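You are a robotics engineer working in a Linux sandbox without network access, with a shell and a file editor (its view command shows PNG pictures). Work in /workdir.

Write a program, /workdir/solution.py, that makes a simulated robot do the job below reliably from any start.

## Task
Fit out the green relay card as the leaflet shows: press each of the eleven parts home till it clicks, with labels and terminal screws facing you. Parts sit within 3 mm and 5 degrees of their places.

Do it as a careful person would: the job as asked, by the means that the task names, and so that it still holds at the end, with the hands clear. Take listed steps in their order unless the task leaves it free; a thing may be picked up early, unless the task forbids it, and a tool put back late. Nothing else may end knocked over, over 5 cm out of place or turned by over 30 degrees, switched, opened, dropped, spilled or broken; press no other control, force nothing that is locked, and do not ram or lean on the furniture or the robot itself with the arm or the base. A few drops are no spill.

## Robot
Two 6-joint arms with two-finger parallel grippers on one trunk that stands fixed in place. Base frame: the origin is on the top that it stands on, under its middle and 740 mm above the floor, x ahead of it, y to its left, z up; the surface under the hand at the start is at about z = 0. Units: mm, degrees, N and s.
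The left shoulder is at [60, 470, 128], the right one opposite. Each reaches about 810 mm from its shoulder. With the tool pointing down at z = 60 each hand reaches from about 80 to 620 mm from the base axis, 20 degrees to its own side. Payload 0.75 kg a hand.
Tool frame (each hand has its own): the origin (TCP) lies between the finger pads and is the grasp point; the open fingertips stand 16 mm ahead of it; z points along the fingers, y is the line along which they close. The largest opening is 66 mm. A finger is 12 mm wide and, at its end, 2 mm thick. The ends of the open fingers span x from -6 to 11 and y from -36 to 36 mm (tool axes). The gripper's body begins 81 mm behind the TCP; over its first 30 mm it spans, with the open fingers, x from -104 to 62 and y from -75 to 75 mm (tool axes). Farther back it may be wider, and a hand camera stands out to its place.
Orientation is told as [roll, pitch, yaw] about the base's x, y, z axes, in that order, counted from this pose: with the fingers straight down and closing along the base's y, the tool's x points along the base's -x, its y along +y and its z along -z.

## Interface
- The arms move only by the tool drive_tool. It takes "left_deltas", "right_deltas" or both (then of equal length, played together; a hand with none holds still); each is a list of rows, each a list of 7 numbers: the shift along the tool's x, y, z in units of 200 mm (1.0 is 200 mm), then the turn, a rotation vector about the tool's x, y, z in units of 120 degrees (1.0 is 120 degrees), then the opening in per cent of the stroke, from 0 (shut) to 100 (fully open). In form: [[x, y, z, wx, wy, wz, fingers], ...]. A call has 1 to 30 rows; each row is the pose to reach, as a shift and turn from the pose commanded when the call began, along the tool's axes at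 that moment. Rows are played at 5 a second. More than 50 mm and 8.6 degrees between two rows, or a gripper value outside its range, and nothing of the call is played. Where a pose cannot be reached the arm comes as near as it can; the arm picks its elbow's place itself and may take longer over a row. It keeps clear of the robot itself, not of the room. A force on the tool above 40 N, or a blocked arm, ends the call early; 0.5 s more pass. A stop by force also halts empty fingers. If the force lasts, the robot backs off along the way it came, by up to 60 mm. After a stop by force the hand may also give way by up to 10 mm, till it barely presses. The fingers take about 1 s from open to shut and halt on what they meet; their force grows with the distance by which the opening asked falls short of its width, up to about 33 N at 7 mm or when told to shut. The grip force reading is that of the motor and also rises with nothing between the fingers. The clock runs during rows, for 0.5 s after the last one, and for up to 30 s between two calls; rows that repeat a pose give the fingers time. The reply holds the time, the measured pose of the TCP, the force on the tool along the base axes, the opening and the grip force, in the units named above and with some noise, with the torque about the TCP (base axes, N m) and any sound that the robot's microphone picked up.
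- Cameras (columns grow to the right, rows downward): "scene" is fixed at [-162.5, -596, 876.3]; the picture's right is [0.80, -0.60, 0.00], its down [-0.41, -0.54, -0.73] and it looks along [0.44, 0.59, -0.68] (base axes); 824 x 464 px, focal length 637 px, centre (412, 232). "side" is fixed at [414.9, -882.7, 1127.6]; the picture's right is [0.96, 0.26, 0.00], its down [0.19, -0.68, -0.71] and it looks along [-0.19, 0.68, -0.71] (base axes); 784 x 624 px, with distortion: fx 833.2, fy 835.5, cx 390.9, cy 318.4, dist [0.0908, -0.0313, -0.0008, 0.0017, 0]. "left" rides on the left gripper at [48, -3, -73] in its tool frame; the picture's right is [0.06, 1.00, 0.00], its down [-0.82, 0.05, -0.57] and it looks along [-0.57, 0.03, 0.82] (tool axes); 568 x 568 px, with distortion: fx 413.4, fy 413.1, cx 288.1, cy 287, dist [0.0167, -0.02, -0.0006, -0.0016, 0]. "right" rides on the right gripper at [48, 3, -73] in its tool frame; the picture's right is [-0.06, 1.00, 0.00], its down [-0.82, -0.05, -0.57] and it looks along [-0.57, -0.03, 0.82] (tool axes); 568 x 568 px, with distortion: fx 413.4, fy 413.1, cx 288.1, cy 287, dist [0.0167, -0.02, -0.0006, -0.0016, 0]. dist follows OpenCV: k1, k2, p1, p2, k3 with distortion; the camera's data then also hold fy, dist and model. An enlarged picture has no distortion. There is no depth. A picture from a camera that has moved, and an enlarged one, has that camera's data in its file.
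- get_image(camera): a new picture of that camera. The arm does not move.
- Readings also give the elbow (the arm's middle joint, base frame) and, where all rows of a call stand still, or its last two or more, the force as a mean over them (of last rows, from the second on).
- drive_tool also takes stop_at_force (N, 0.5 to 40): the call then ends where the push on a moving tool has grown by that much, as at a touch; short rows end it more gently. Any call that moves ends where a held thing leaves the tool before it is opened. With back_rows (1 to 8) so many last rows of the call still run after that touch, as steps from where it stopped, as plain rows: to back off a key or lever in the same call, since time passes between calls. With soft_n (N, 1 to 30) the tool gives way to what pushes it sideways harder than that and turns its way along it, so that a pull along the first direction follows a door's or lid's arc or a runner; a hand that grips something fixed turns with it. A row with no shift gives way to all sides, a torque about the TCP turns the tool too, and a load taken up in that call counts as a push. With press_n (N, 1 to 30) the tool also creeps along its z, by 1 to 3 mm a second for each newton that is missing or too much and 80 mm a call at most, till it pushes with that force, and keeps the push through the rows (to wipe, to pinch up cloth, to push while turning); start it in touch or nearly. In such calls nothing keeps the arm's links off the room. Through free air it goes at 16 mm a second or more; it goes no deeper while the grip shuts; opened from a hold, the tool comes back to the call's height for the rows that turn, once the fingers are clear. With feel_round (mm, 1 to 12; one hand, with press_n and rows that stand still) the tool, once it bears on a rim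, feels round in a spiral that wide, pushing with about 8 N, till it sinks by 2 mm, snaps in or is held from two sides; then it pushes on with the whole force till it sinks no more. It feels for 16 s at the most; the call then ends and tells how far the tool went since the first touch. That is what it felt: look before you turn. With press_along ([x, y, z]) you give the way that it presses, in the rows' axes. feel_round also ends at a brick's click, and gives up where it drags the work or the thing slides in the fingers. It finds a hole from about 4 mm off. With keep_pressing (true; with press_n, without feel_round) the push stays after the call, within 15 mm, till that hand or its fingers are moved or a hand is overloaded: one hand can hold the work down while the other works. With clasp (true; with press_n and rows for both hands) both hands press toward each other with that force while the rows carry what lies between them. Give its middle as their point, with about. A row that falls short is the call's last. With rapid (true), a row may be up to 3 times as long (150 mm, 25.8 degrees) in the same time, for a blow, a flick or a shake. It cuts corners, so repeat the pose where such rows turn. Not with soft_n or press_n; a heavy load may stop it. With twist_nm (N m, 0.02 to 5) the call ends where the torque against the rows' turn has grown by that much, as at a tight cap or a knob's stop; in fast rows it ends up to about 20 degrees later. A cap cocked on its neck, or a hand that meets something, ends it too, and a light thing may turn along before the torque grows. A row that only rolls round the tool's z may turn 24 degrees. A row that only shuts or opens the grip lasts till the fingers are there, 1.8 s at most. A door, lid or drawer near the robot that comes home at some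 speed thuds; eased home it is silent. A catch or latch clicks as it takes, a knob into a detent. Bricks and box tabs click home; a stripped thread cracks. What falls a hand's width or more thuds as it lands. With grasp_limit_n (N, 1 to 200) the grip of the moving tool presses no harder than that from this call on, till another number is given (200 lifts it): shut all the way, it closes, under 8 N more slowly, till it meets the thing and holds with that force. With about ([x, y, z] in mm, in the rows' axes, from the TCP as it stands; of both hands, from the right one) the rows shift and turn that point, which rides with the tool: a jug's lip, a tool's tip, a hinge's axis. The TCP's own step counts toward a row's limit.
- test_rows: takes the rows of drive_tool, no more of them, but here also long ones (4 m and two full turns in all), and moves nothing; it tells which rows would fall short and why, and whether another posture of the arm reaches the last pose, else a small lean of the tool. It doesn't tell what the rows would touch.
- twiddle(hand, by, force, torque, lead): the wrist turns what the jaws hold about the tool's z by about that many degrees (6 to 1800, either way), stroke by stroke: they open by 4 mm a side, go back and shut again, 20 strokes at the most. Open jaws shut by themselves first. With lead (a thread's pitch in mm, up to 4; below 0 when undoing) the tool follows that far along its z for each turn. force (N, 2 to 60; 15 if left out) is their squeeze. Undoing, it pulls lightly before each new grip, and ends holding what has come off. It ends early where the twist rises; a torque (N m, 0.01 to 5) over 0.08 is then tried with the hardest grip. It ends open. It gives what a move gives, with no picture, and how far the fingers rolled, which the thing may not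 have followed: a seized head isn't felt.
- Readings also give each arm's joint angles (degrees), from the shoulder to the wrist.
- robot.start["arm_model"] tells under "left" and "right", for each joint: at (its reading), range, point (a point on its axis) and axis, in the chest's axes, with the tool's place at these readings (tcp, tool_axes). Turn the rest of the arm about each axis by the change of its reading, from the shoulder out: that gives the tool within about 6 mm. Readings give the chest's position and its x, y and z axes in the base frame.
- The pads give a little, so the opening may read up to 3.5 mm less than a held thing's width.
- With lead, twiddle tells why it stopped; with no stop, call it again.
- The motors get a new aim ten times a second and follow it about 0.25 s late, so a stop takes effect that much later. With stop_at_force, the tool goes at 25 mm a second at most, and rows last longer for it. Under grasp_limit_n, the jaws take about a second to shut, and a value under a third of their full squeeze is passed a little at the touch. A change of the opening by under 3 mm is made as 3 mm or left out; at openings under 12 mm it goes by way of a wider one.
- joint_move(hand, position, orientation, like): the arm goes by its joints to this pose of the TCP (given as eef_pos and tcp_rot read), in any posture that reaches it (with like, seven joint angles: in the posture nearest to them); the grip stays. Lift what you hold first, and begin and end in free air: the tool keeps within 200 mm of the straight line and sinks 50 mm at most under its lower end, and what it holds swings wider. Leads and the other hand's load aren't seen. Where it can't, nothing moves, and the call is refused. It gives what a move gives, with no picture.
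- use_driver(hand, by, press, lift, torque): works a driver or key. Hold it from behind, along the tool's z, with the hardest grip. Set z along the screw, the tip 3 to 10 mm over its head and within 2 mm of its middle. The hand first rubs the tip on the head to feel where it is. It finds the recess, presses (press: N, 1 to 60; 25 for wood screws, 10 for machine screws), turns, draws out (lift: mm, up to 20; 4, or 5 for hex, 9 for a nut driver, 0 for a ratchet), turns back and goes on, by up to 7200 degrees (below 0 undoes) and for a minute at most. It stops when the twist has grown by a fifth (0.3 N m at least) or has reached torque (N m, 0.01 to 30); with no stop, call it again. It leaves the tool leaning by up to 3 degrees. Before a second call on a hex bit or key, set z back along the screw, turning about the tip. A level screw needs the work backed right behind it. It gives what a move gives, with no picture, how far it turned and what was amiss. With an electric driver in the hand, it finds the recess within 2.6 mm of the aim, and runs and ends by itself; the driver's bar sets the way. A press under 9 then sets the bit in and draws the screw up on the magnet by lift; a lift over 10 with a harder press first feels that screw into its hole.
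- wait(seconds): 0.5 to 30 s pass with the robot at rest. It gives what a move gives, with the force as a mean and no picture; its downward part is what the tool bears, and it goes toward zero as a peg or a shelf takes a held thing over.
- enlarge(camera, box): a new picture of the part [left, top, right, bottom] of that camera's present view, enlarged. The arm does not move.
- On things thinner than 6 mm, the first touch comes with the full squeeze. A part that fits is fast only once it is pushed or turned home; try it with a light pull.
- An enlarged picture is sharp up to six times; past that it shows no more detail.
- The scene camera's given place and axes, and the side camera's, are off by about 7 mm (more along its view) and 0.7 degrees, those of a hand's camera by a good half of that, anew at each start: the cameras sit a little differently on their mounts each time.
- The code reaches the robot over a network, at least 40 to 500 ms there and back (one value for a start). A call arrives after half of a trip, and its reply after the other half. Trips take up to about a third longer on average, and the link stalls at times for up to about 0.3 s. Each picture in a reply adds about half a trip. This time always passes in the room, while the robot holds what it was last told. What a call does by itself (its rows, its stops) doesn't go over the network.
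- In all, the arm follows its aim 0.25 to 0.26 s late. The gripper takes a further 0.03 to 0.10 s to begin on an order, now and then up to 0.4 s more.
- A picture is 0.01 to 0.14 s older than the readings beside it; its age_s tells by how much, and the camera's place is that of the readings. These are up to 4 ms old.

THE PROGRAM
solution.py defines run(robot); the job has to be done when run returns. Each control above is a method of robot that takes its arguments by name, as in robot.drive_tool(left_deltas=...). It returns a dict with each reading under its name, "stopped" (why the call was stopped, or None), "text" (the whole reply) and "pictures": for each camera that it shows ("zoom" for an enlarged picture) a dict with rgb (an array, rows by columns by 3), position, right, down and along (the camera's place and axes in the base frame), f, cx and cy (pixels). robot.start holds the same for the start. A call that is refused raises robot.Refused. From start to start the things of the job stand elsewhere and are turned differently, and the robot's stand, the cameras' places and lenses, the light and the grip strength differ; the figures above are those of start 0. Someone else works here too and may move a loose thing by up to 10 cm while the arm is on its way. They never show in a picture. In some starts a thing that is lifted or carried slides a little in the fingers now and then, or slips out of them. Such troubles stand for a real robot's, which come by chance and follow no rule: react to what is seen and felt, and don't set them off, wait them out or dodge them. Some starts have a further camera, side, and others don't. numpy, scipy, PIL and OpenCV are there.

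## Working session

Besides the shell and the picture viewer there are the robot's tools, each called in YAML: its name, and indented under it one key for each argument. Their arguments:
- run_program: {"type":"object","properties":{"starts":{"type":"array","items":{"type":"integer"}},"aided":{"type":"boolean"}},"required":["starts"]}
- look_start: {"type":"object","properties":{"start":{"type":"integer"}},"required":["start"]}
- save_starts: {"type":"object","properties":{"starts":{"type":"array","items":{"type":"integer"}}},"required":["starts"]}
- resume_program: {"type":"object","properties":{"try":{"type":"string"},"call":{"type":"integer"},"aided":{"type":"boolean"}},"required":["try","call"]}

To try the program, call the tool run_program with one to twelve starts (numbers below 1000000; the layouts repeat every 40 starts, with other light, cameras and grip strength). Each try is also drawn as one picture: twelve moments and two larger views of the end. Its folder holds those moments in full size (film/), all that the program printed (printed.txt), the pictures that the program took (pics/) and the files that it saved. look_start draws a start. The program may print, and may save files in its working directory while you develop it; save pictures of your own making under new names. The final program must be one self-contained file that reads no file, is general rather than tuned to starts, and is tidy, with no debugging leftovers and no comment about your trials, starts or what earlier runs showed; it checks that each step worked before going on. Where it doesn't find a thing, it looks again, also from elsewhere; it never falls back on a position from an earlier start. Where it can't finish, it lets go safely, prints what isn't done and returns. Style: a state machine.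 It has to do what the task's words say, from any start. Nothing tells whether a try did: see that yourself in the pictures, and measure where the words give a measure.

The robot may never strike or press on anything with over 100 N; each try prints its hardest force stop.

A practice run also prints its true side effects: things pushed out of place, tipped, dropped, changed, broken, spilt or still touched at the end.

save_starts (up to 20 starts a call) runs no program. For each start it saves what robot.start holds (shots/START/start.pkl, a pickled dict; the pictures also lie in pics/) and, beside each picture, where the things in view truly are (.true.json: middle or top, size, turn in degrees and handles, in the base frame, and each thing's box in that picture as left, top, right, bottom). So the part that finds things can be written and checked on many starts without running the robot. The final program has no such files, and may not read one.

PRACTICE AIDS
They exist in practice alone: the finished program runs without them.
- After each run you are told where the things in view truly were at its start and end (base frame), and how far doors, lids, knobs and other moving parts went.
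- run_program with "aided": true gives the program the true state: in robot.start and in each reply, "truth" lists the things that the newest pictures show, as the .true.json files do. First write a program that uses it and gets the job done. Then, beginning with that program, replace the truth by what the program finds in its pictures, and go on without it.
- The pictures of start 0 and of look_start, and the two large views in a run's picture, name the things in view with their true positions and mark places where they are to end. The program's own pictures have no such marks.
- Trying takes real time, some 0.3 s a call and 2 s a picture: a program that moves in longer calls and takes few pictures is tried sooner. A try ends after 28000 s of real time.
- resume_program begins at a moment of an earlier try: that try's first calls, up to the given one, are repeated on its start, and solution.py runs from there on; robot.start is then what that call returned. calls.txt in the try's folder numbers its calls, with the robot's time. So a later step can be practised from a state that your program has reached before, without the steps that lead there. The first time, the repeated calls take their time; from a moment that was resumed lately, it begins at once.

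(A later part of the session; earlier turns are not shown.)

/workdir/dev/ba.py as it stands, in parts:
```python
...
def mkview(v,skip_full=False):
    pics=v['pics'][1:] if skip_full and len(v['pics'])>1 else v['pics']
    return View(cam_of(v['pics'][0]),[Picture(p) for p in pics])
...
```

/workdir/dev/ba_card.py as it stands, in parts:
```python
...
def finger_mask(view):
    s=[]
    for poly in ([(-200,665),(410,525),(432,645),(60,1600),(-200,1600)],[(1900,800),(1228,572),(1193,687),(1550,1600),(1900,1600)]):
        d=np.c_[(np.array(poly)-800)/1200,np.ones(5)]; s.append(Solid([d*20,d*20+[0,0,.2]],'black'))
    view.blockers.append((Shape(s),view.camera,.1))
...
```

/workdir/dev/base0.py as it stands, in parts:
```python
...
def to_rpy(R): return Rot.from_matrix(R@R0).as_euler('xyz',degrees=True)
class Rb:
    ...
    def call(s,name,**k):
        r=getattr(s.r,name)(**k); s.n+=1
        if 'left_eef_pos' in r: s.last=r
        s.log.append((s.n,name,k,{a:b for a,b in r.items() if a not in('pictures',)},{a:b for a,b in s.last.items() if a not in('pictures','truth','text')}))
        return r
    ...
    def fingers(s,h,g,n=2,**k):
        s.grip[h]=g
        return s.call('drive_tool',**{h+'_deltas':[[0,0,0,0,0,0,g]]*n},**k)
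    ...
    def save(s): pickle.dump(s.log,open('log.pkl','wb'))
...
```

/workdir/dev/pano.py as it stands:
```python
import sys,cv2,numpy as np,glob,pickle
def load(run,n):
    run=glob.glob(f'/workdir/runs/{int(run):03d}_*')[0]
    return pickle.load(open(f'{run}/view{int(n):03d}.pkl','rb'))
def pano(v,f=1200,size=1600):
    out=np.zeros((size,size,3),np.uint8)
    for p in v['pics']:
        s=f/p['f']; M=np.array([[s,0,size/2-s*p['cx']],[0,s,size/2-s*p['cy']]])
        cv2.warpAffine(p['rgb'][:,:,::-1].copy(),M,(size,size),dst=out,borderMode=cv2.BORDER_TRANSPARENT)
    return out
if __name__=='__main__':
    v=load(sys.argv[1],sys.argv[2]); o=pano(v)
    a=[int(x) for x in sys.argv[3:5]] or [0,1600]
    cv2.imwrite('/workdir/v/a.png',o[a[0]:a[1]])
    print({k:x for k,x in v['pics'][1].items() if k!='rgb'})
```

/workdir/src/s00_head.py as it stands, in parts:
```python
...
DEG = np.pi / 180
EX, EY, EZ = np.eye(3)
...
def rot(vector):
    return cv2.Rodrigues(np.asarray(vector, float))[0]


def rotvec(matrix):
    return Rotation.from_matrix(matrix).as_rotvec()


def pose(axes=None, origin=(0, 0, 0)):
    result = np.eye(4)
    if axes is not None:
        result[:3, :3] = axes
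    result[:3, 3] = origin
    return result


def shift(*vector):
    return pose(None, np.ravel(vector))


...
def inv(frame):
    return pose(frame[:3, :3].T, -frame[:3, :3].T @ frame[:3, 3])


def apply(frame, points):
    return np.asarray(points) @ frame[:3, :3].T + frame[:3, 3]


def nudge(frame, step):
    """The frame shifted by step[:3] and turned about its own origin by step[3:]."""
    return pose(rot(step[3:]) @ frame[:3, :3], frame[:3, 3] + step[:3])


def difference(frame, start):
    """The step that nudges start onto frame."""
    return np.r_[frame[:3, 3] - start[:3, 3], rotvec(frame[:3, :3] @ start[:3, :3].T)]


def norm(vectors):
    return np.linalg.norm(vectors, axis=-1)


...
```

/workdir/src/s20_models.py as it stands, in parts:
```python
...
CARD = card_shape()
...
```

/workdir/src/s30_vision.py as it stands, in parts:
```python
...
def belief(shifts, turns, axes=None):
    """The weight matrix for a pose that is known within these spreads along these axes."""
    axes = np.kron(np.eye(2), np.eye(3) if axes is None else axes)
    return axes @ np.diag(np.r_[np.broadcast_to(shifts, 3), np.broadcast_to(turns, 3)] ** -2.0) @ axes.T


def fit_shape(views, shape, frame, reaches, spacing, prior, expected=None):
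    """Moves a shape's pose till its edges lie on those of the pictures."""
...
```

```bash
cd /workdir; cat > src/s40_kin.py <<'EOF'
from s00_head import *


# ---------------------------------------------------------------- kinematics

FINGERS_DOWN = np.diag([-1.0, 1.0, -1.0])
REAL_JOINTS = [0, 1, 3, 4, 5, 6]
JOINT_AXES = (2, 1, 1, 2, 1, 2)


def spin(axis, angles):
    """Rotation matrices about a coordinate axis, for an array of angles."""
    a, b = (axis + 1) % 3, (axis + 2) % 3
    result = np.zeros(np.shape(angles) + (3, 3))
    result[..., axis, axis] = 1
    result[..., a, a] = result[..., b, b] = np.cos(angles)
    result[..., b, a] = np.sin(angles)
    result[..., a, b] = -result[..., b, a]
    return result


def tool_axes(yaw, pitch=0.0):
    """The tool pointing down, tipped back by pitch, its camera facing the way yaw."""
    return rot(EZ * yaw) @ rot(EY * pitch) @ FINGERS_DOWN


class Linkage:
    """The geometry of one arm.  Joint angles count alike for both arms."""

    def __init__(self, model, chest):
        points, axes = np.array(model['point']), np.array(model['axis'])
        self.signs = np.array([axes[0, 2], 1, 1, axes[0, 2], 1, axes[0, 2]])
        self.limits = np.sort(np.array(model['range'])[REAL_JOINTS] * self.signs[:, None], 1) * DEG
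        self.shoulder = points[1] + chest
        angles = self.angles(model['at'])
        upper = (spin(2, angles[0]) @ spin(1, angles[1])).T @ (points[3] - points[1])
        self.upper, self.upper_lean = norm(upper), np.arctan2(upper[0], upper[2])
        self.forearm, self.hand = norm(points[5] - points[3]), norm(model['tcp'] - points[5])
        self.links = np.array([0 * EZ, upper * (1, 0, 1), self.forearm * EZ, 0 * EZ, 0 * EZ, self.hand * EZ])

    def angles(self, readings):
        return np.array(readings)[REAL_JOINTS] * self.signs * DEG

    def chain(self, joints):
        """The tool's pose, and a point and the direction of each joint's axis."""
        axes, origin, points, directions = np.eye(3), self.shoulder, [], []
        for axis, angle, link in zip(JOINT_AXES, joints, self.links):
            points.append(origin)
            directions.append(axes[:, axis])
            axes = axes @ spin(axis, angle)
            origin = origin + axes @ link
        return pose(axes, origin), np.array(points), np.array(directions)

    def tool(self, joints):
        return self.chain(joints)[0]

    def jacobian(self, joints, point=None):
        """Motion of a point on the tool (the TCP if none), and the tool's turn, for each joint."""
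        tool, points, directions = self.chain(joints)
        return np.c_[np.cross(directions, (tool[:3, 3] if point is None else point) - points), directions].T

    def solve(self, tools):
        """Joint angles for tool poses, with the wrist bent down; NaN where out of reach."""
        wrist = tools[..., :3, 3] - self.hand * tools[..., :3, 2] - self.shoulder
        span = norm(wrist)
        cosine = (span ** 2 - self.upper ** 2 - self.forearm ** 2) / (2 * self.upper * self.forearm)
        bend = np.arccos(np.where(np.abs(cosine) < 1, cosine, np.nan))
        waist = np.arctan2(wrist[..., 1], wrist[..., 0])
        lift = (np.arctan2(norm(wrist[..., :2]), wrist[..., 2]) - self.upper_lean
                - np.arctan2(self.forearm * np.sin(bend), self.upper + self.forearm * cosine))
        elbow = bend + self.upper_lean
        hand = np.swapaxes(spin(2, waist) @ spin(1, lift + elbow), -1, -2) @ tools[..., :3, :3]
        return np.stack([waist, lift, elbow, np.arctan2(hand[..., 1, 2], hand[..., 0, 2]),
                         np.arccos(np.clip(hand[..., 2, 2], -1, 1)), np.arctan2(hand[..., 2, 1], -hand[..., 2, 0])], -1)
EOF
cat > dev/base1.py <<'EOF'
import sys; sys.path[:0]=['/workdir/src','/workdir/dev']
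from s40_kin import *
import base0,pickle,time
from base0 import rpy,to_rpy
np.set_printoptions(precision=2,suppress=True,linewidth=170)
class Rb(base0.Rb):
    def __init__(s,robot):
        super().__init__(robot)
        s.L={h:Linkage(robot.start['arm_model'][h],robot.start['chest position']) for h in('left','right')}
        s.cmd={h:pose(s.pose(h)[1],s.pose(h)[0]) for h in s.L}
    def jm(s,h,T):
        r=s.call('joint_move',hand=h,position=T[:3,3].tolist(),orientation=to_rpy(T[:3,:3]).tolist()); s.cmd[h]=T; s.note(h,'jm'); return r
    def note(s,h,tag): s.log[-1]+=(tag,h,s.cmd[h].copy())
    def path(s,h,Ts,tag='',**k):
        rows=[]
        for T in Ts:
            D=inv(s.cmd[h])@T; rows.append([*(D[:3,3]/200).tolist(),*(rotvec(D[:3,:3])/DEG/120).tolist(),s.grip[h]])
        r=s.call('drive_tool',**{h+'_deltas':rows},**k); s.cmd[h]=Ts[-1]; s.note(h,tag)
        if r['stopped']: print('STOP',tag,r['stopped'])
        return r
    def to(s,h,T,tag='',hold=1,step=40,**k):
        d=difference(T,s.cmd[h]); n=int(max(1,np.ceil(norm(d[:3])/step),np.ceil(norm(d[3:])/DEG/8)))
        Ts=[nudge(s.cmd[h],d*min(i,n)/n) for i in range(1,n+1+hold)]
        for i in range(0,len(Ts),30): r=s.path(h,Ts[i:i+30],tag,**k)
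        return r
    def view(s,h,tag,zooms=(),full=True):
        s.last=dict(s.last,cmd=dict(s.cmd)); super().view(h,tag,zooms,full)
EOF
cat > solution.py <<'EOF'
import sys; sys.path.insert(0,'/workdir/dev')
from base1 import *
def run(robot):
    b=Rb(robot); t=time.time(); h='left'; L=b.L[h]
    T0=pose(tool_axes(-90*DEG),(250,150,75))
    b.jm(h,shift(0,0,100)@T0); b.to(h,T0,'down')
    for i in range(4): b.call('wait',seconds=0.5 if i<3 else 5); b.note(h,'wait')
    q0=L.solve(T0)
    for j in range(6):
        for a in list(np.arange(.3,1.6,.3))+list(np.arange(1.2,-1.6,-.3))+list(np.arange(-1.2,.1,.3)):
            b.to(h,L.tool(q0+np.eye(6)[j]*a*DEG),f'sweep{j}')
    print('sweep',time.time()-t)
    for j in range(6):
        for a in (3,0,-3,0):
            b.to(h,L.tool(q0+np.eye(6)[j]*a*DEG*(.7 if j in(1,2) else 1)),f'back{j}',hold=2); b.view(h,f'back{j}')
    print('back',time.time()-t)
    rng=np.random.default_rng(0)
    for i in range(24):
        while 1:
            yaw=rng.uniform(-200,90)*DEG; R=rot(np.r_[rng.normal(0,.45,2),0]*(i%3>0))@tool_axes(yaw)
            look=R@[-.5,0,.86]; T=pose(R,np.array([255,80,20])-look*rng.uniform(70,170)+np.r_[rng.normal(0,20,2),0]); q=L.solve(T)
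            if np.isfinite(q).all() and (q>L.limits[:,0]+.15).all() and (q<L.limits[:,1]-.15).all() and T[2,3]>95 and R[2,2]<-.65 and look[2]<-.55 and q[2]>.6 and q[4]>.4 and apply(T,[-110,0,-130])[0]<470: break
        try: b.jm(h,shift(0,0,40)@T)
        except robot.Refused as e: print(e); continue
        b.to(h,T,'rand',hold=2); b.view(h,'rand')
    print('rand',time.time()-t)
    T1=pose(tool_axes(-90*DEG),(222,150,45))
    b.jm(h,shift(0,0,100)@T1); b.to(h,T1,'down')
    for g in (100,60,30,0):
        b.fingers(h,g); b.view(h,f'grip{g}',[(284,250,150)]); print(g,b.last['left_finger_gap'],b.last['left_finger_force'])
    for d in (0,5,10,15,20,25,30,35,40,30,20,10,0):
        r=b.to(h,shift(0,0,-d)@T1,'press',hold=3,step=3); b.view(h,'press'); print(d,r['left_eef_pos'],r['left_tcp_rot'],r['left_contact_force'],r['left_moment'])
    print(r['text'])
    b.save()
EOF
```

```text
(no output)
```

run_program:
  starts: [0]
  aided: true

```text
start 0: the program ran to its end; ended at 300 s after 286 calls; force stops 5, the hardest at 53 N; side effects: none; picture: runs/006_start0/film.png
truly, at the start (base frame, mm): plug-in relay middle [412.0, 376.0, 21.0], turned -79.0 degrees; plug-in relay middle [170.0, 252.0, 21.0], turned 99.0 degrees; plug-in relay middle [200.0, 390.0, 21.0], turned -32.0 degrees; timer module middle [345.0, 341.0, 24.0], turned 84.0 degrees; processor module middle [376.0, 270.0, 11.0], turned 11.0 degrees; orange terminal block middle [366.0, -32.0, 12.0], turned -176.0 degrees; green terminal block middle [141.0, -98.0, 8.0], turned -123.0 degrees; grey terminal block middle [242.0, -202.0, 12.0], turned -157.0 degrees; red fuse middle [122.0, -1.0, 3.0], turned 149.0 degrees; beige fuse middle [167.0, -162.0, 3.0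], turned -67.0 degrees; fuse cover middle [377.0, 117.0, 16.0], turned 30.0 degrees; clogged element middle [390.0, -440.0, 18.0], turned 90.0 degrees; leaflet middle [541.0, -560.0, 133.0], turned -90.0 degrees; scrap tray middle [280.0, -365.0, 15.0], turned -90.0 degrees; parts holder middle [310.0, -135.0, 7.0], turned -90.0 degrees
truly, at the end (base frame, mm): plug-in relay middle [412.0, 376.0, 21.0], turned -79.0 degrees; plug-in relay middle [170.0, 252.0, 21.0], turned 99.0 degrees; plug-in relay middle [200.0, 390.0, 21.0], turned -32.0 degrees; timer module middle [345.0, 341.0, 24.0], turned 84.0 degrees; processor module middle [376.0, 270.0, 11.0], turned 11.0 degrees; orange terminal block middle [366.0, -32.0, 12.0], turned -176.0 degrees; green terminal block middle [141.0, -98.0, 8.0], turned -123.0 degrees; grey terminal block middle [242.0, -202.0, 12.0], turned -157.0 degrees; red fuse middle [122.0, -1.0, 3.0], turned 149.0 degrees; beige fuse middle [167.0, -162.0, 3.0], turned -67.0 degrees; fuse cover middle [377.0, 117.0, 16.0], turned 30.0 degrees; clogged element middle [390.0, -440.0, 18.0], turned 90.0 degrees; leaflet middle [541.0, -560.0, 133.0], turned -90.0 degrees; scrap tray middle [280.0, -365.0, 15.0], turned -90.0 degrees; parts holder middle [310.0, -135.0, 7.0], turned -90.0 degrees; leaflet middle [543.0, 51.0, 133.0], turned -90.0 degrees
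[198.7, 150.7, 42.5] [-2.0, 1.6, -88.6] [0.3, -3.1, 1.8] [0.27, -0.01, 0.3]
15 [198.6, 150.8, 42.5] [-1.9, 1.4, -88.2] [-1.7, 1.9, 14.3] [0.5, 0.09, 0.34]
20 [198.6, 150.9, 42.5] [-1.7, 1.1, -88.1] [-2.7, 6.5, 24.1] [0.61, 0.13, 0.33]
STOP press stopped in row 4 (left hand): the force on the tool passed its limit at 42 N (the readings are from after the stop); the commanded pose is now the measured one
25 [198.6, 150.9, 42.6] [-1.7, 1.0, -87.5] [0.5, 0.0, 2.3] [0.03, -0.03, 0.16]
30 [198.6, 150.9, 42.6] [-1.6, 0.9, -87.3] [-2.8, 3.1, 14.3] [0.56, 0.03, 0.15]
35 [198.5, 151.0, 42.6] [-1.5, 0.5, -87.2] [-2.7, 8.7, 23.9] [0.6, 0.12, 0.12]
STOP press stopped in row 4 (left hand): the force on the tool passed its limit at 42 N (the readings are from after the stop); the commanded pose is now the measured one
40 [198.5, 151.0, 42.7] [-1.4, 0.3, -87.1] [1.1, -1.2, 2.9] [0.05, -0.07, -0.01]
30 [198.4, 150.9, 42.8] [-1.4, 0.4, -87.1] [3.5, -8.0, -24.8] [-0.59, -0.24, 0.05]
STOP press stopped in row 3 (left hand): the force on the tool passed its limit at 49 N (the readings are from after the stop); the commanded pose is now the measured one
20 [198.5, 151.0, 42.7] [-1.3, 0.4, -87.1] [-0.6, 1.6, 2.2] [-0.1, 0.0, 0.02]
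10 [198.4, 150.9, 42.8] [-1.4, 0.5, -87.1] [3.5, -8.2, -27.6] [-0.64, -0.25, 0.03]
STOP press stopped in row 3 (left hand): the force on the tool passed its limit at 53 N (the readings are from after the stop); the commanded pose is now the measured one
0 [198.5, 150.9, 42.7] [-1.3, 0.5, -87.0] [-0.7, 1.7, 0.6] [-0.28, -0.03, 0.02]
time_s: 300.0
left_eef_pos: [198.5, 150.9, 42.7]
left_tcp_rot: [-1.3, 0.5, -87.0]
left_contact_force: [-0.7, 1.7, 0.6]
left_moment: [-0.28, -0.03, 0.02]
left_finger_gap: 2.2
left_finger_force: 32.9
left_joint angles: [65.9, 9.0, 0.0, 116.1, 1.3, 55.9, -21.9]
left_elbow: [103.0, 373.0, 415.2]
right_eef_pos: [395.9, -469.6, 203.0]
right_tcp_rot: [-0.1, 1.1, 0.1]
right_contact_force: [0.5, 0.2, -1.0]
right_moment: [0.01, 0.02, 0.01]
right_finger_gap: 66.0
right_finger_force: 0.1
right_joint angles: [0.1, -3.5, 0.0, 99.0, -0.1, 85.7, 0.0]
right_elbow: [101.1, -470.0, 431.1]
left joints allow a turn about the tool's z of: [150.0, -190.0]
chest position: [-0.1, -0.0, 128.1]
chest axes: [[1.0, 0.0, 0.0], [0.0, 1.0, 0.0], [0.0, 0.0, 1.0]]
stops so far: 5, the hardest at 53 N
stopped in row 3 (left hand): the force on the tool passed its limit at 53 N (the readings are from after the stop); the commanded pose is now the measured one
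```

```bash
cd /workdir/dev; cat > an1.py <<'EOF'
from base1 import *
log=pickle.load(open('/workdir/runs/006_start0/log.pkl','rb'))
st=pickle.load(open('/workdir/shots/0/start.pkl','rb')); L=Linkage(st['arm_model']['left'],st['chest position'])
print(L.shoulder,L.upper,L.upper_lean/DEG,L.limits.T/DEG)
D=[]
for l in log:
    if len(l)>5:
        r=l[3]; T=pose(rpy(*r['left_tcp_rot']),r['left_eef_pos']); q=L.angles(r['left_joint angles']); qc=L.solve(l[7])
        tau=L.jacobian(q).T@np.r_[np.array(r['left_contact_force'])/1000,r['left_moment']]
        D.append((l[5],qc/DEG,q/DEG,L.solve(T)/DEG,tau,r['time_s']))
for d in D[:6]: print(d[0],d[5],d[2]-d[1],d[3]-d[1],d[4])
q0=D[1][1]
for j in range(6):
    S=[d for d in D if d[0]==f'sweep{j}']
    print('joint',j); 
    if j==0: print(' cmd',np.array([d[1][j]-q0[j] for d in S]))
    print(' ik ',np.array([d[3][j]-q0[j] for d in S])); print(' tau',np.array([d[4][j] for d in S]))
    print(' k', np.polyfit([(d[3][j]-d[1][j])*DEG for d in S],[d[4][j] for d in S],1))
S=[d for d in D if d[0]=='rand']
for d in S[:12]: print(d[1].round(),d[3]-d[1],d[4])
print(np.std([d[2]-d[3] for d in D],0))
EOF
python3 an1.py; grep -E "^(sweep|back|rand|100|60|30 |0 )" ../runs/006_start0/printed.txt | cut -c1-100 | head -8
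```

```text
[ 59.9 470.  128.1] 305.8737975047879 11.22995091973652 [[-175. -104.    2. -175. -105. -175.]
 [ 175.   70.  178.  175.  126.  175.]]
jm 1.9 [ 0.09  0.08  0.9  -0.1   0.21 -0.21] [ 0.09  0.06  0.9  -0.06  0.12 -0.21] [0.07 0.19 1.01 0.03 0.7  0.01]
down 3.4 [ 0.09  0.38  0.   -0.    0.01 -0.11] [ 0.12  0.35  0.09 -0.08 -0.17 -0.15] [ 0.27 -0.82 -0.52  0.06  0.13 -0.03]
wait 4.6 [ 0.09  0.38  0.   -0.   -0.09 -0.11] [ 0.09  0.38  0.09 -0.02 -0.11 -0.2 ] [ 0.02 -0.16 -0.13 -0.    0.05 -0.01]
wait 5.7 [ 0.09  0.38  0.1  -0.   -0.09 -0.11] [ 0.1   0.4   0.14 -0.02 -0.17 -0.19] [ 0.04 -0.45 -0.39  0.03  0.02  0.02]
wait 6.9 [ 0.09  0.38  0.1  -0.   -0.09 -0.11] [ 0.1   0.42  0.16 -0.02 -0.23 -0.19] [ 0.13 -0.34 -0.48  0.02 -0.09 -0.02]
wait 12.6 [ 0.09  0.48  0.2  -0.   -0.09 -0.11] [ 0.17  0.48  0.23 -0.06 -0.22 -0.01] [ 0.05 -0.06 -0.14 -0.03 -0.04 -0.04]
joint 0
 cmd [ 0.3  0.6  0.9  1.2  1.5  1.2  0.9  0.6  0.3  0.  -0.3 -0.6 -0.9 -1.2 -1.5 -1.2 -0.9 -0.6 -0.3  0. ]
 ik  [ 0.41  0.41  0.64  1.26  1.4   1.39  1.16  0.8   0.6   0.3  -0.05 -0.25 -0.6  -0.97 -1.41 -1.41 -1.2  -0.89 -0.44 -0.19]
 tau [-0.09  0.06 -0.44 -0.31  0.01  0.03 -0.35 -0.21 -0.26  0.11  0.29  0.22  0.24 -0.07 -0.08 -0.16  0.03  0.13  0.06 -0.27]
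 k [10.24 -0.06]
joint 1
 ik  [ 0.56  0.56  0.97  1.54  1.68  1.71  1.69  1.69  1.67  1.43  1.25  0.86  0.63  0.25 -0.38 -0.45 -0.45 -0.28 -0.28  0.38]
 tau [-0.11 -0.27  0.06  0.02 -0.36  0.21  0.08 -0.02  0.72  0.35  0.59  0.33  0.12  0.56 -0.07  0.14  0.19 -0.2  -0.38  0.02]
 k [23.34 -0.21]
joint 2
 ik  [ 0.62  0.69  0.92  1.29  1.51  1.49  1.47  1.05  0.91  0.64  0.61  0.3  -0.06 -0.4  -0.77 -0.81 -0.79 -0.52 -0.33 -0.23]
 tau [-0.73  0.1  -0.44 -0.38 -0.73  0.44  1.03  0.93  0.4   1.27  0.68  1.37  0.89  0.97  0.24  0.08  0.36 -0.94 -0.62 -0.  ]
 k [87.26 -0.33]
joint 3
 ik  [ 0.19  0.41  0.72  1.13  1.39  1.29  1.19  1.05  0.39  0.39 -0.28 -0.28 -0.94 -0.94 -0.95 -1.1  -1.1  -0.69 -0.28 -0.28]
 tau [ 0.    0.07  0.05  0.05 -0.11 -0.04  0.02 -0.    0.13  0.15  0.01  0.02 -0.08  0.12  0.14  0.08 -0.05 -0.11 -0.03 -0.06]
 k [10.33  0.01]
joint 4
 ik  [ 0.25  0.25  0.4   1.12  1.11  1.11  1.11  0.61  0.61  0.2   0.21 -0.14 -0.83 -0.85 -1.53 -1.56 -1.17 -0.96 -0.75 -0.37]
 tau [-0.17 -0.3  -0.28  0.03 -0.06  0.17  0.31  0.13  0.36 -0.09  0.17  0.03 -0.32  0.29 -0.11 -0.62  0.01 -0.23 -0.49 -0.41]
 k [35.45 -0.04]
joint 5
 ik  [-0.16  0.6   0.61  1.1   1.64  1.36  1.35  1.22  0.37  0.37  0.15  0.11 -1.11 -1.11 -1.18 -1.18 -1.21 -0.58 -0.18 -0.18]
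 tau [-0.01 -0.01 -0.01  0.01 -0.   -0.01 -0.    0.   -0.03  0.07  0.01  0.03 -0.01 -0.03  0.05  0.05 -0.02 -0.03 -0.    0.02]
 k [1.96 0.  ]
[-73.   4.  99.   0.  78. -49.] [ 0.07  0.44 -0.46  0.04  0.52  0.09] [-0.14 -0.3  -0.39 -0.07 -0.03 -0.01]
[-69.  33.  70.  13. 101.  44.] [-0.05 -0.16  1.01 -0.06 -0.54  0.06] [-0.   -0.54 -0.37  0.11  0.11  0.01]
[-90.   5. 105.  20.  74. -75.] [ 0.25  0.38 -0.17 -0.36  0.09  0.29] [ 0.15 -0.34 -0.49  0.13 -0.01 -0.01]
[-71.  10.  93.   0.  76. -71.] [ 0.02 -0.07  0.19  0.17  0.36  0.23] [ 0.03 -0.48 -0.41  0.07  0.05  0.01]
[-51.   9. 103. -18.  79.  14.] [-0.16 -0.13  0.52  0.35 -0.24 -0.35] [ 0.11 -0.59 -0.37  0.04  0.22  0.02]
[-66.  24.  71.   2. 107. -38.] [ 0.08  0.28 -0.04  0.01  0.35  0.17] [ 0.07 -0.16 -0.37  0.06 -0.1   0.02]
[-57.  20.  87.   0.  73. 119.] [ 0.13  0.48  0.05 -0.07  0.19  0.12] [ 0.37 -0.8  -0.89  0.12 -0.21 -0.01]
[-57.  22.  76.  -4.  97.  45.] [ 0.1   0.1   0.48  0.16 -0.1  -0.34] [ 0.03 -0.63 -0.5   0.03  0.07 -0.02]
[-67.  29.  67.  -8. 105. -74.] [ 0.14  0.49 -0.41 -0.15  0.56 -0.09] [-0.29 -0.58 -0.4  -0.2   0.12 -0.01]
[-54.  25.  67.   0.  88. 141.] [ 0.    1.7  -0.07 -0.01  0.29 -0.12] [-0.25 -0.22 -1.21 -0.1  -0.84 -0.05]
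[-57.  28.  71.  -4.  87. 108.] [0.1  0.44 0.07 0.09 0.18 0.09] [-0.43 -1.06 -0.87 -0.21 -0.07 -0.02]
[-40.  43.  55. -15. 114.  74.] [ 0.03  0.64 -0.44 -0.01  0.49 -0.32] [-0.06 -0.89 -0.31 -0.15  0.32 -0.01]
[0.04 0.04 0.05 0.05 0.05 0.06]
sweep 144.09818840026855
back 210.6693320274353
rand 330.4767174720764
100 66.0 0.0
60 40.4 1.3
30 20.9 5.2
0 2.7 32.8
0 [198.8, 151.1, 42.5] [-2.1, 1.9, -90.3] [-14.1, 8.8, 15.8] [0.54, 0.24, 0.31]
```

```bash
cd /workdir/dev; cat > an2.py <<'EOF'
from base1 import *
from ba import *
from ba_card import finger_mask
from s20_models import *
st=pickle.load(open('/workdir/shots/0/start.pkl','rb')); L=Linkage(st['arm_model']['left'],st['chest position'])
out=[]
for run,ns in((5,range(1,10)),(6,range(1,66))):
  for n in ns:
    d=load(run,n); v=mkview(d)
    if d['tag'][:4] not in('grip','pres'): finger_mask(v)
    best=None
    for dx,dy in((0,0),(12,0),(-12,0),(0,12),(0,-12),(24,0),(12,12),(12,-12)):
        f=fit_shape([v],CARD,pose(rot([0,0,-np.pi/2+.05]),(255+dx,70+dy,0)),[16,12,8,4,2,1,1],2,belief(20,.1))
        if best is None or f.quality>best.quality: best=f
        if best.quality>.7: break
    r=d['state']; T=pose(rpy(*r['left_tcp_rot']),r['left_eef_pos'])
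    out.append(dict(tag=d['tag'],q=L.angles(r['left_joint angles']),T=T,cam=v.camera,incard=inv(best.frame)@v.camera,quality=best.quality,F=np.r_[r['left_contact_force'],r['left_moment']],cmd=r.get('cmd',{}).get('left')))
pickle.dump(out,open('cal0.pkl','wb'))
print(np.array([o['quality'] for o in out]))
M=[inv(o['T'])@o['cam'] for o in out]; print(M[-1]); print(np.array([difference(m,M[-1])*[1,1,1,57,57,57] for m in M[::8]]))
EOF
python3 an2.py; cat > an3.py <<'EOF'
from base1 import *
st=pickle.load(open('/workdir/shots/0/start.pkl','rb')); L=Linkage(st['arm_model']['left'],st['chest position'])
out=pickle.load(open('cal0.pkl','rb'))
M=nudge(inv(out[-1]['T'])@out[-1]['cam'],np.mean([difference(inv(o['T'])@o['cam'],inv(out[-1]['T'])@out[-1]['cam']) for o in out[-12:]],0))
for o in out: o['qc']=L.solve(o['cam']@inv(M))
D=[o for o in out if o['tag'][:4] in('card','back','rand') and o['quality']>.55]
def grav(q):
    T,P,A=L.chain(q); ms=[(2,(P[1]+P[2])/2,.8),(3,(P[2]+P[3])/2,.75),(6,P[3]+T[:3,:3]@[-10,0,70],.9)]
    return np.array([sum(m*9.81e-3*np.cross(c-P[j],-EZ)@A[j] for k,c,m in ms if k>j) for j in range(6)])
def model(x,q,mode):
    g=grav(q); return q+x[:6]*DEG+(x[15:21]*g*DEG if mode>0 else 0)+(x[21:27]*np.tanh(g/.05)*DEG if mode>1 else 0)
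def res(x,mode,D):
    C=pose(rot([0,0,-np.pi/2+x[8]*DEG]),(255.5+x[6],69+x[7],0)); Mm=nudge(M,x[9:15]*[1,1,1,DEG,DEG,DEG])
    return np.array([difference(C@o['incard']@inv(Mm),L.tool(model(x,o['qc'],mode))) for o in D])
for mode in(0,1,2):
    r=least_squares(lambda x:np.r_[(res(x,mode,D)*[1,1,1,150,150,150]).ravel(),x/np.r_[[3]*6,[2,2,.3],[4]*3,[.4]*3,[3]*12]],np.zeros(27),loss='soft_l1'); e=res(r.x,mode,D)
    print(mode,'off',r.x[:6],'card',r.x[6:9],'mount',r.x[9:15],'comp',r.x[15:21],'play',r.x[21:],'\n  rms',e.std(0)*[1,1,1,57,57,57])
for o,d in zip(D,e): print(o['tag'],(o['qc']/DEG).round(1),np.linalg.solve(L.jacobian(o['qc']),d)/DEG,grav(o['qc'])[3:])
EOF
python3 an3.py
```

```text
[0.93 0.91 0.91 0.91 0.81 0.87 0.81 0.85 0.72 0.77 0.78 0.78 0.78 0.78 0.78 0.79 0.78 0.79 0.78 0.79 0.78 0.78 0.79 0.79 0.79 0.79 0.78 0.79 0.78 0.77 0.78 0.79 0.78
 0.79 0.81 0.73 0.75 0.8  0.85 0.8  0.78 0.85 0.76 0.76 0.67 0.78 0.76 0.74 0.76 0.83 0.84 0.8  0.78 0.75 0.8  0.83 0.74 0.64 0.5  0.45 0.25 0.25 0.25 0.26 0.25 0.26
 0.26 0.25 0.26 0.26 0.23 0.26 0.23 0.26]
[[  0.06  -0.82  -0.57  47.59]
 [  1.     0.05   0.03  -3.21]
 [  0.    -0.57   0.82 -73.33]
 [  0.     0.     0.     1.  ]]
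[[ 0.49  0.12  0.53 -0.12 -0.03 -0.01]
 [-0.19  0.21  0.48  0.03 -0.02  0.02]
 [-0.04  0.11  0.26 -0.08  0.04 -0.07]
 [ 0.01  0.21  0.62 -0.02 -0.05 -0.08]
 [-0.15 -0.32  0.11 -0.01  0.03 -0.05]
 [-0.25 -0.1   0.43  0.03 -0.   -0.09]
 [ 0.31  0.39  0.3  -0.11  0.   -0.03]
 [ 0.13  0.11  0.45 -0.03  0.   -0.02]
 [-0.04  0.12  0.24 -0.08  0.   -0.03]
 [-0.01 -0.11  0.11 -0.08 -0.04 -0.08]]
0 off [ 1.23 -0.16 -0.32 -2.38  2.25  5.21] card [-3.82  0.5   0.36] mount [-0.05 -1.74  0.27 -0.21 -0.21  0.06] comp [0. 0. 0. 0. 0. 0.] play [0. 0. 0. 0. 0. 0.] 
  rms [0.23 0.18 0.36 0.09 0.09 0.05]
1 off [ 1.25 -0.07 -0.12 -2.38  2.26  5.21] card [-3.61  0.37  0.38] mount [-0.07 -1.74  0.23 -0.21 -0.22  0.06] comp [-0.   -0.01 -0.07 -0.03 -0.   -0.41] play [0. 0. 0. 0. 0. 0.] 
  rms [0.23 0.2  0.35 0.09 0.09 0.05]
2 off [ 1.25 -0.04 -0.03 -2.38  2.26  5.21] card [-3.6   0.35  0.39] mount [-0.02 -1.76  0.21 -0.21 -0.19  0.06] comp [ 0.   -0.01 -0.09  0.35  0.35  0.07] play [ 0.   -0.04 -0.03 -0.08 -0.06 -0.07] 
  rms [0.24 0.19 0.34 0.09 0.08 0.05]
card [-53.9  23.7  69.  -23.9 105.  -56.6] [ 0.06  0.29 -0.44  0.02  0.42 -0.01] [ 0.18 -0.13  0.  ]
card [-63.6  22.   77.5  -1.5 101.5  -4.1] [ 0.03  0.02 -0.06  0.09  0.07  0.01] [ 0.01 -0.14  0.  ]
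card [-69.   37.8  56.3  11.5 113.   22.9] [-0.02  0.02 -0.15  0.04  0.06 -0.04] [-0.09 -0.21  0.  ]
card [-66.2  25.3  80.   11.8 103.   23.9] [-0.01 -0.04  0.02  0.06 -0.08 -0.02] [-0.09 -0.22 -0.  ]
card [-50.4  14.1  90.4  -0.1  75.5  99.7] [ 0.1  -0.04  0.17 -0.14 -0.19  0.14] [ 0.09 -0.01  0.  ]
card [-81.4   6.1 104.4  11.4  67.9 -85.7] [ 0.06 -0.1  -0.03 -0.07  0.02  0.06] [-0.19  0.02 -0.  ]
card [-57.3 -17.4 140.  -10.2  33.6  20.3] [ 0.23  0.07  0.07 -0.86 -0.13  0.91] [ 0.07  0.32 -0.  ]
card [-92.1  -1.6 124.2  30.8  53.5 -90.4] [-0.01 -0.15  0.02  0.1  -0.11 -0.13] [-0.28 -0.    0.  ]
card [-30.    5.  115.5 -29.1  63.1 104.5] [ 0.1   0.14  0.02 -0.24  0.03  0.23] [ 0.3  -0.09 -0.  ]
back0 [-56.2   9.8 109.   -0.1  62.1  30.9] [ 0.01 -0.    0.06 -0.06 -0.06  0.07] [ 0.04  0.07 -0.  ]
back0 [-59.3   9.8 109.1  -0.1  61.9  30.8] [-0.01  0.01  0.03 -0.02 -0.04  0.07] [ 0.04  0.07 -0.  ]
back0 [-62.2   9.9 109.   -0.1  61.9  30.7] [ 0.01 -0.05  0.04  0.   -0.03  0.09] [ 0.04  0.07 -0.  ]
back0 [-59.2   9.8 109.5  -0.1  61.6  30.8] [-0.01  0.04  0.01 -0.04 -0.06  0.05] [ 0.04  0.07 -0.  ]
back1 [-59.1  11.5 109.5  -0.1  61.7  30.8] [-0.06  0.04  0.02  0.01 -0.07 -0.  ] [ 0.04  0.05 -0.  ]
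back1 [-59.2  10.7 109.4   0.   62.   30.8] [ 0.   -0.01 -0.01 -0.05  0.    0.07] [ 0.04  0.05 -0.  ]
back1 [-59.2   8.7 109.1   0.1  62.2  30.7] [ 0.    0.01  0.06 -0.06 -0.1   0.07] [0.04 0.08 0.  ]
back1 [-59.2   9.3 109.1   0.   62.2  30.6] [-0.02 -0.    0.05 -0.04 -0.08  0.04] [ 0.04  0.07 -0.  ]
back2 [-59.2   9.9 110.3  -0.   62.1  30.6] [-0.02 -0.05  0.04  0.02 -0.    0.03] [ 0.04  0.05 -0.  ]
back2 [-59.2   9.9 109.3  -0.1  62.1  30.6] [-0.01  0.    0.01 -0.03 -0.03  0.08] [ 0.04  0.06 -0.  ]
back2 [-59.2   9.9 107.2   0.1  62.1  30.4] [ 0.03 -0.05  0.07 -0.04 -0.07  0.09] [0.04 0.08 0.  ]
back2 [-59.2   9.9 108.4  -0.   62.1  30.9] [ 0.03 -0.02  0.02 -0.03 -0.05  0.08] [ 0.04  0.07 -0.  ]
back3 [-59.2   9.9 108.4   2.7  62.2  30.8] [-0.01 -0.04  0.08 -0.03 -0.09  0.04] [0.02 0.07 0.  ]
back3 [-59.2   9.9 108.5   0.   62.2  31. ] [ 0.    0.   -0.   -0.03 -0.02  0.06] [ 0.04  0.07 -0.  ]
back3 [-59.2   9.9 108.4  -2.7  62.3  30.8] [-0.   -0.04  0.07 -0.03 -0.04  0.07] [ 0.06  0.07 -0.  ]
back3 [-59.2   9.9 108.5   0.   62.3  30.6] [-0.03 -0.03  0.   -0.02 -0.01  0.03] [ 0.04  0.07 -0.  ]
back4 [-59.2  10.  108.4  -0.   65.3  30.7] [-0.   -0.06  0.08  0.01 -0.06  0.04] [ 0.04  0.04 -0.  ]
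back4 [-59.3   9.9 108.5  -0.1  62.4  30.7] [ 0.02 -0.03  0.04 -0.03 -0.04  0.09] [ 0.04  0.07 -0.  ]
back4 [-59.2   9.9 108.7   0.   59.5  30.7] [-0.02 -0.01  0.03 -0.05 -0.06  0.04] [0.04 0.1  0.  ]
back4 [-59.4   9.9 108.7   0.1  62.   30.4] [ 0.02  0.02  0.01 -0.03 -0.06  0.09] [ 0.04  0.07 -0.  ]
back5 [-59.3   9.9 108.7  -0.   62.1  33.5] [-0.    0.    0.04 -0.01 -0.08  0.05] [ 0.04  0.07 -0.  ]
back5 [-59.3   9.9 108.8   0.2  62.2  30.6] [-0.    0.01  0.01 -0.03 -0.04  0.07] [ 0.04  0.07 -0.  ]
back5 [-59.3   9.9 108.8   0.   62.3  27.8] [-0.01 -0.    0.01 -0.03 -0.03  0.05] [ 0.04  0.07 -0.  ]
back5 [-59.4   9.9 108.8   0.   62.2  30.5] [ 0.02  0.02  0.02 -0.05 -0.07  0.07] [ 0.04  0.07 -0.  ]
rand [-73.1   4.   98.2   0.1  78.3 -49. ] [ 0.05 -0.02  0.   -0.07  0.09  0.06] [-0.07  0.05  0.  ]
rand [-68.9  33.   70.9  12.6 100.5  44.1] [-0.02 -0.01 -0.03  0.05 -0.06 -0.07] [-0.07 -0.2  -0.01]
rand [-90.    5.5 104.5  19.6  74.  -74.7] [ 0.14 -0.15 -0.03 -0.07 -0.03  0.12] [-0.26 -0.03  0.01]
rand [-71.5  10.2  93.6   0.2  76.7 -70.9] [ 0.08  0.02 -0.06 -0.13  0.13  0.07] [-0.08  0.02  0.  ]
rand [-50.8   9.3 103.7 -17.7  78.3  13.5] [ 0.06  0.09 -0.07 -0.    0.11  0.09] [ 0.18 -0.05 -0.03]
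rand [-65.8  24.1  70.7   2.1 107.  -37.8] [-0.    0.04 -0.05  0.03  0.07 -0.02] [-0.08 -0.16  0.02]
rand [-57.   20.6  87.2  -0.1  73.  118.6] [ 0.04 -0.08  0.15 -0.09 -0.18  0.05] [ 0.07 -0.05 -0.  ]
rand [-57.   21.7  76.3  -3.7  97.1  45. ] [ 0.05  0.07 -0.1   0.08  0.06  0.03] [ 0.1  -0.1  -0.02]
rand [-66.9  29.1  66.3  -7.7 106.1 -74.1] [ 0.01  0.04 -0.09  0.01  0.14  0.03] [-0.   -0.2   0.03]
rand [-54.5  27.   66.9  -0.1  88.1 141.2] [ 0.07  0.05 -0.02 -0.11 -0.04  0.02] [ 0.06 -0.09 -0.  ]
rand [-56.5  28.6  70.6  -3.8  87.6 107.8] [ 0.06  0.01  0.02 -0.08 -0.05  0.  ] [ 0.12 -0.1  -0.01]
rand [-39.8  43.5  54.2 -15.5 115.   73.8] [-0.04  0.11 -0.08  0.11  0.13 -0.09] [ 0.23 -0.3  -0.05]
rand [-57.2  30.2  63.7  -0.1  88.3 130.2] [ 0.09 -0.12  0.29 -0.13 -0.27  0.01] [ 0.07 -0.08 -0.  ]
rand [-52.4  17.3  86.3  -6.4  73.3 126.4] [ 0.07 -0.05  0.21 -0.18 -0.22  0.12] [ 0.13 -0.02  0.01]
rand [ -78.2   25.2   78.6    4.1   83.6 -129.7] [ 0.05  0.01 -0.11 -0.13  0.1   0.  ] [-0.11 -0.14  0.  ]
rand [-73.8  17.5  82.    0.   81.7 -98.7] [ 0.1   0.01 -0.11 -0.18  0.13  0.09] [-0.09 -0.03  0.  ]
rand [-76.5  36.1  56.9   7.6 102.4 -69.5] [-0.    0.1  -0.24  0.01  0.17 -0.05] [-0.16 -0.13  0.03]
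rand [-73.8   8.7 108.4  30.   53.9  69.3] [ 0.01 -0.14  0.18  0.03 -0.32 -0.13] [-0.15  0.08  0.02]
rand [-71.   13.6  92.9   0.4  74.  -33.5] [-0.01 -0.05  0.   -0.1   0.12  0.03] [-0.05  0.07  0.  ]
rand [-41.7   9.1 108.2 -26.   67.3  25.2] [ 0.03  0.13 -0.06 -0.11  0.21  0.07] [ 0.24  0.   -0.04]
rand [-49.2  19.7  81.4 -15.1  92.5  33.7] [ 0.1   0.06  0.03 -0.03  0.05  0.07] [ 0.2  -0.08 -0.03]
rand [ -74.4   22.1   81.6   -0.1   76.8 -112.6] [ 0.03  0.01 -0.1  -0.15  0.1   0.02] [-0.08 -0.04  0.  ]
rand [-75.2   3.7 111.9  21.2  62.4 -30.9] [ 0.04 -0.09  0.04 -0.05 -0.04  0.01] [-0.21  0.08  0.02]
rand [-45.1   0.8 115.5 -27.   68.3  28. ] [ 0.08  0.15 -0.07 -0.1   0.23  0.14] [ 0.26 -0.   -0.04]
```

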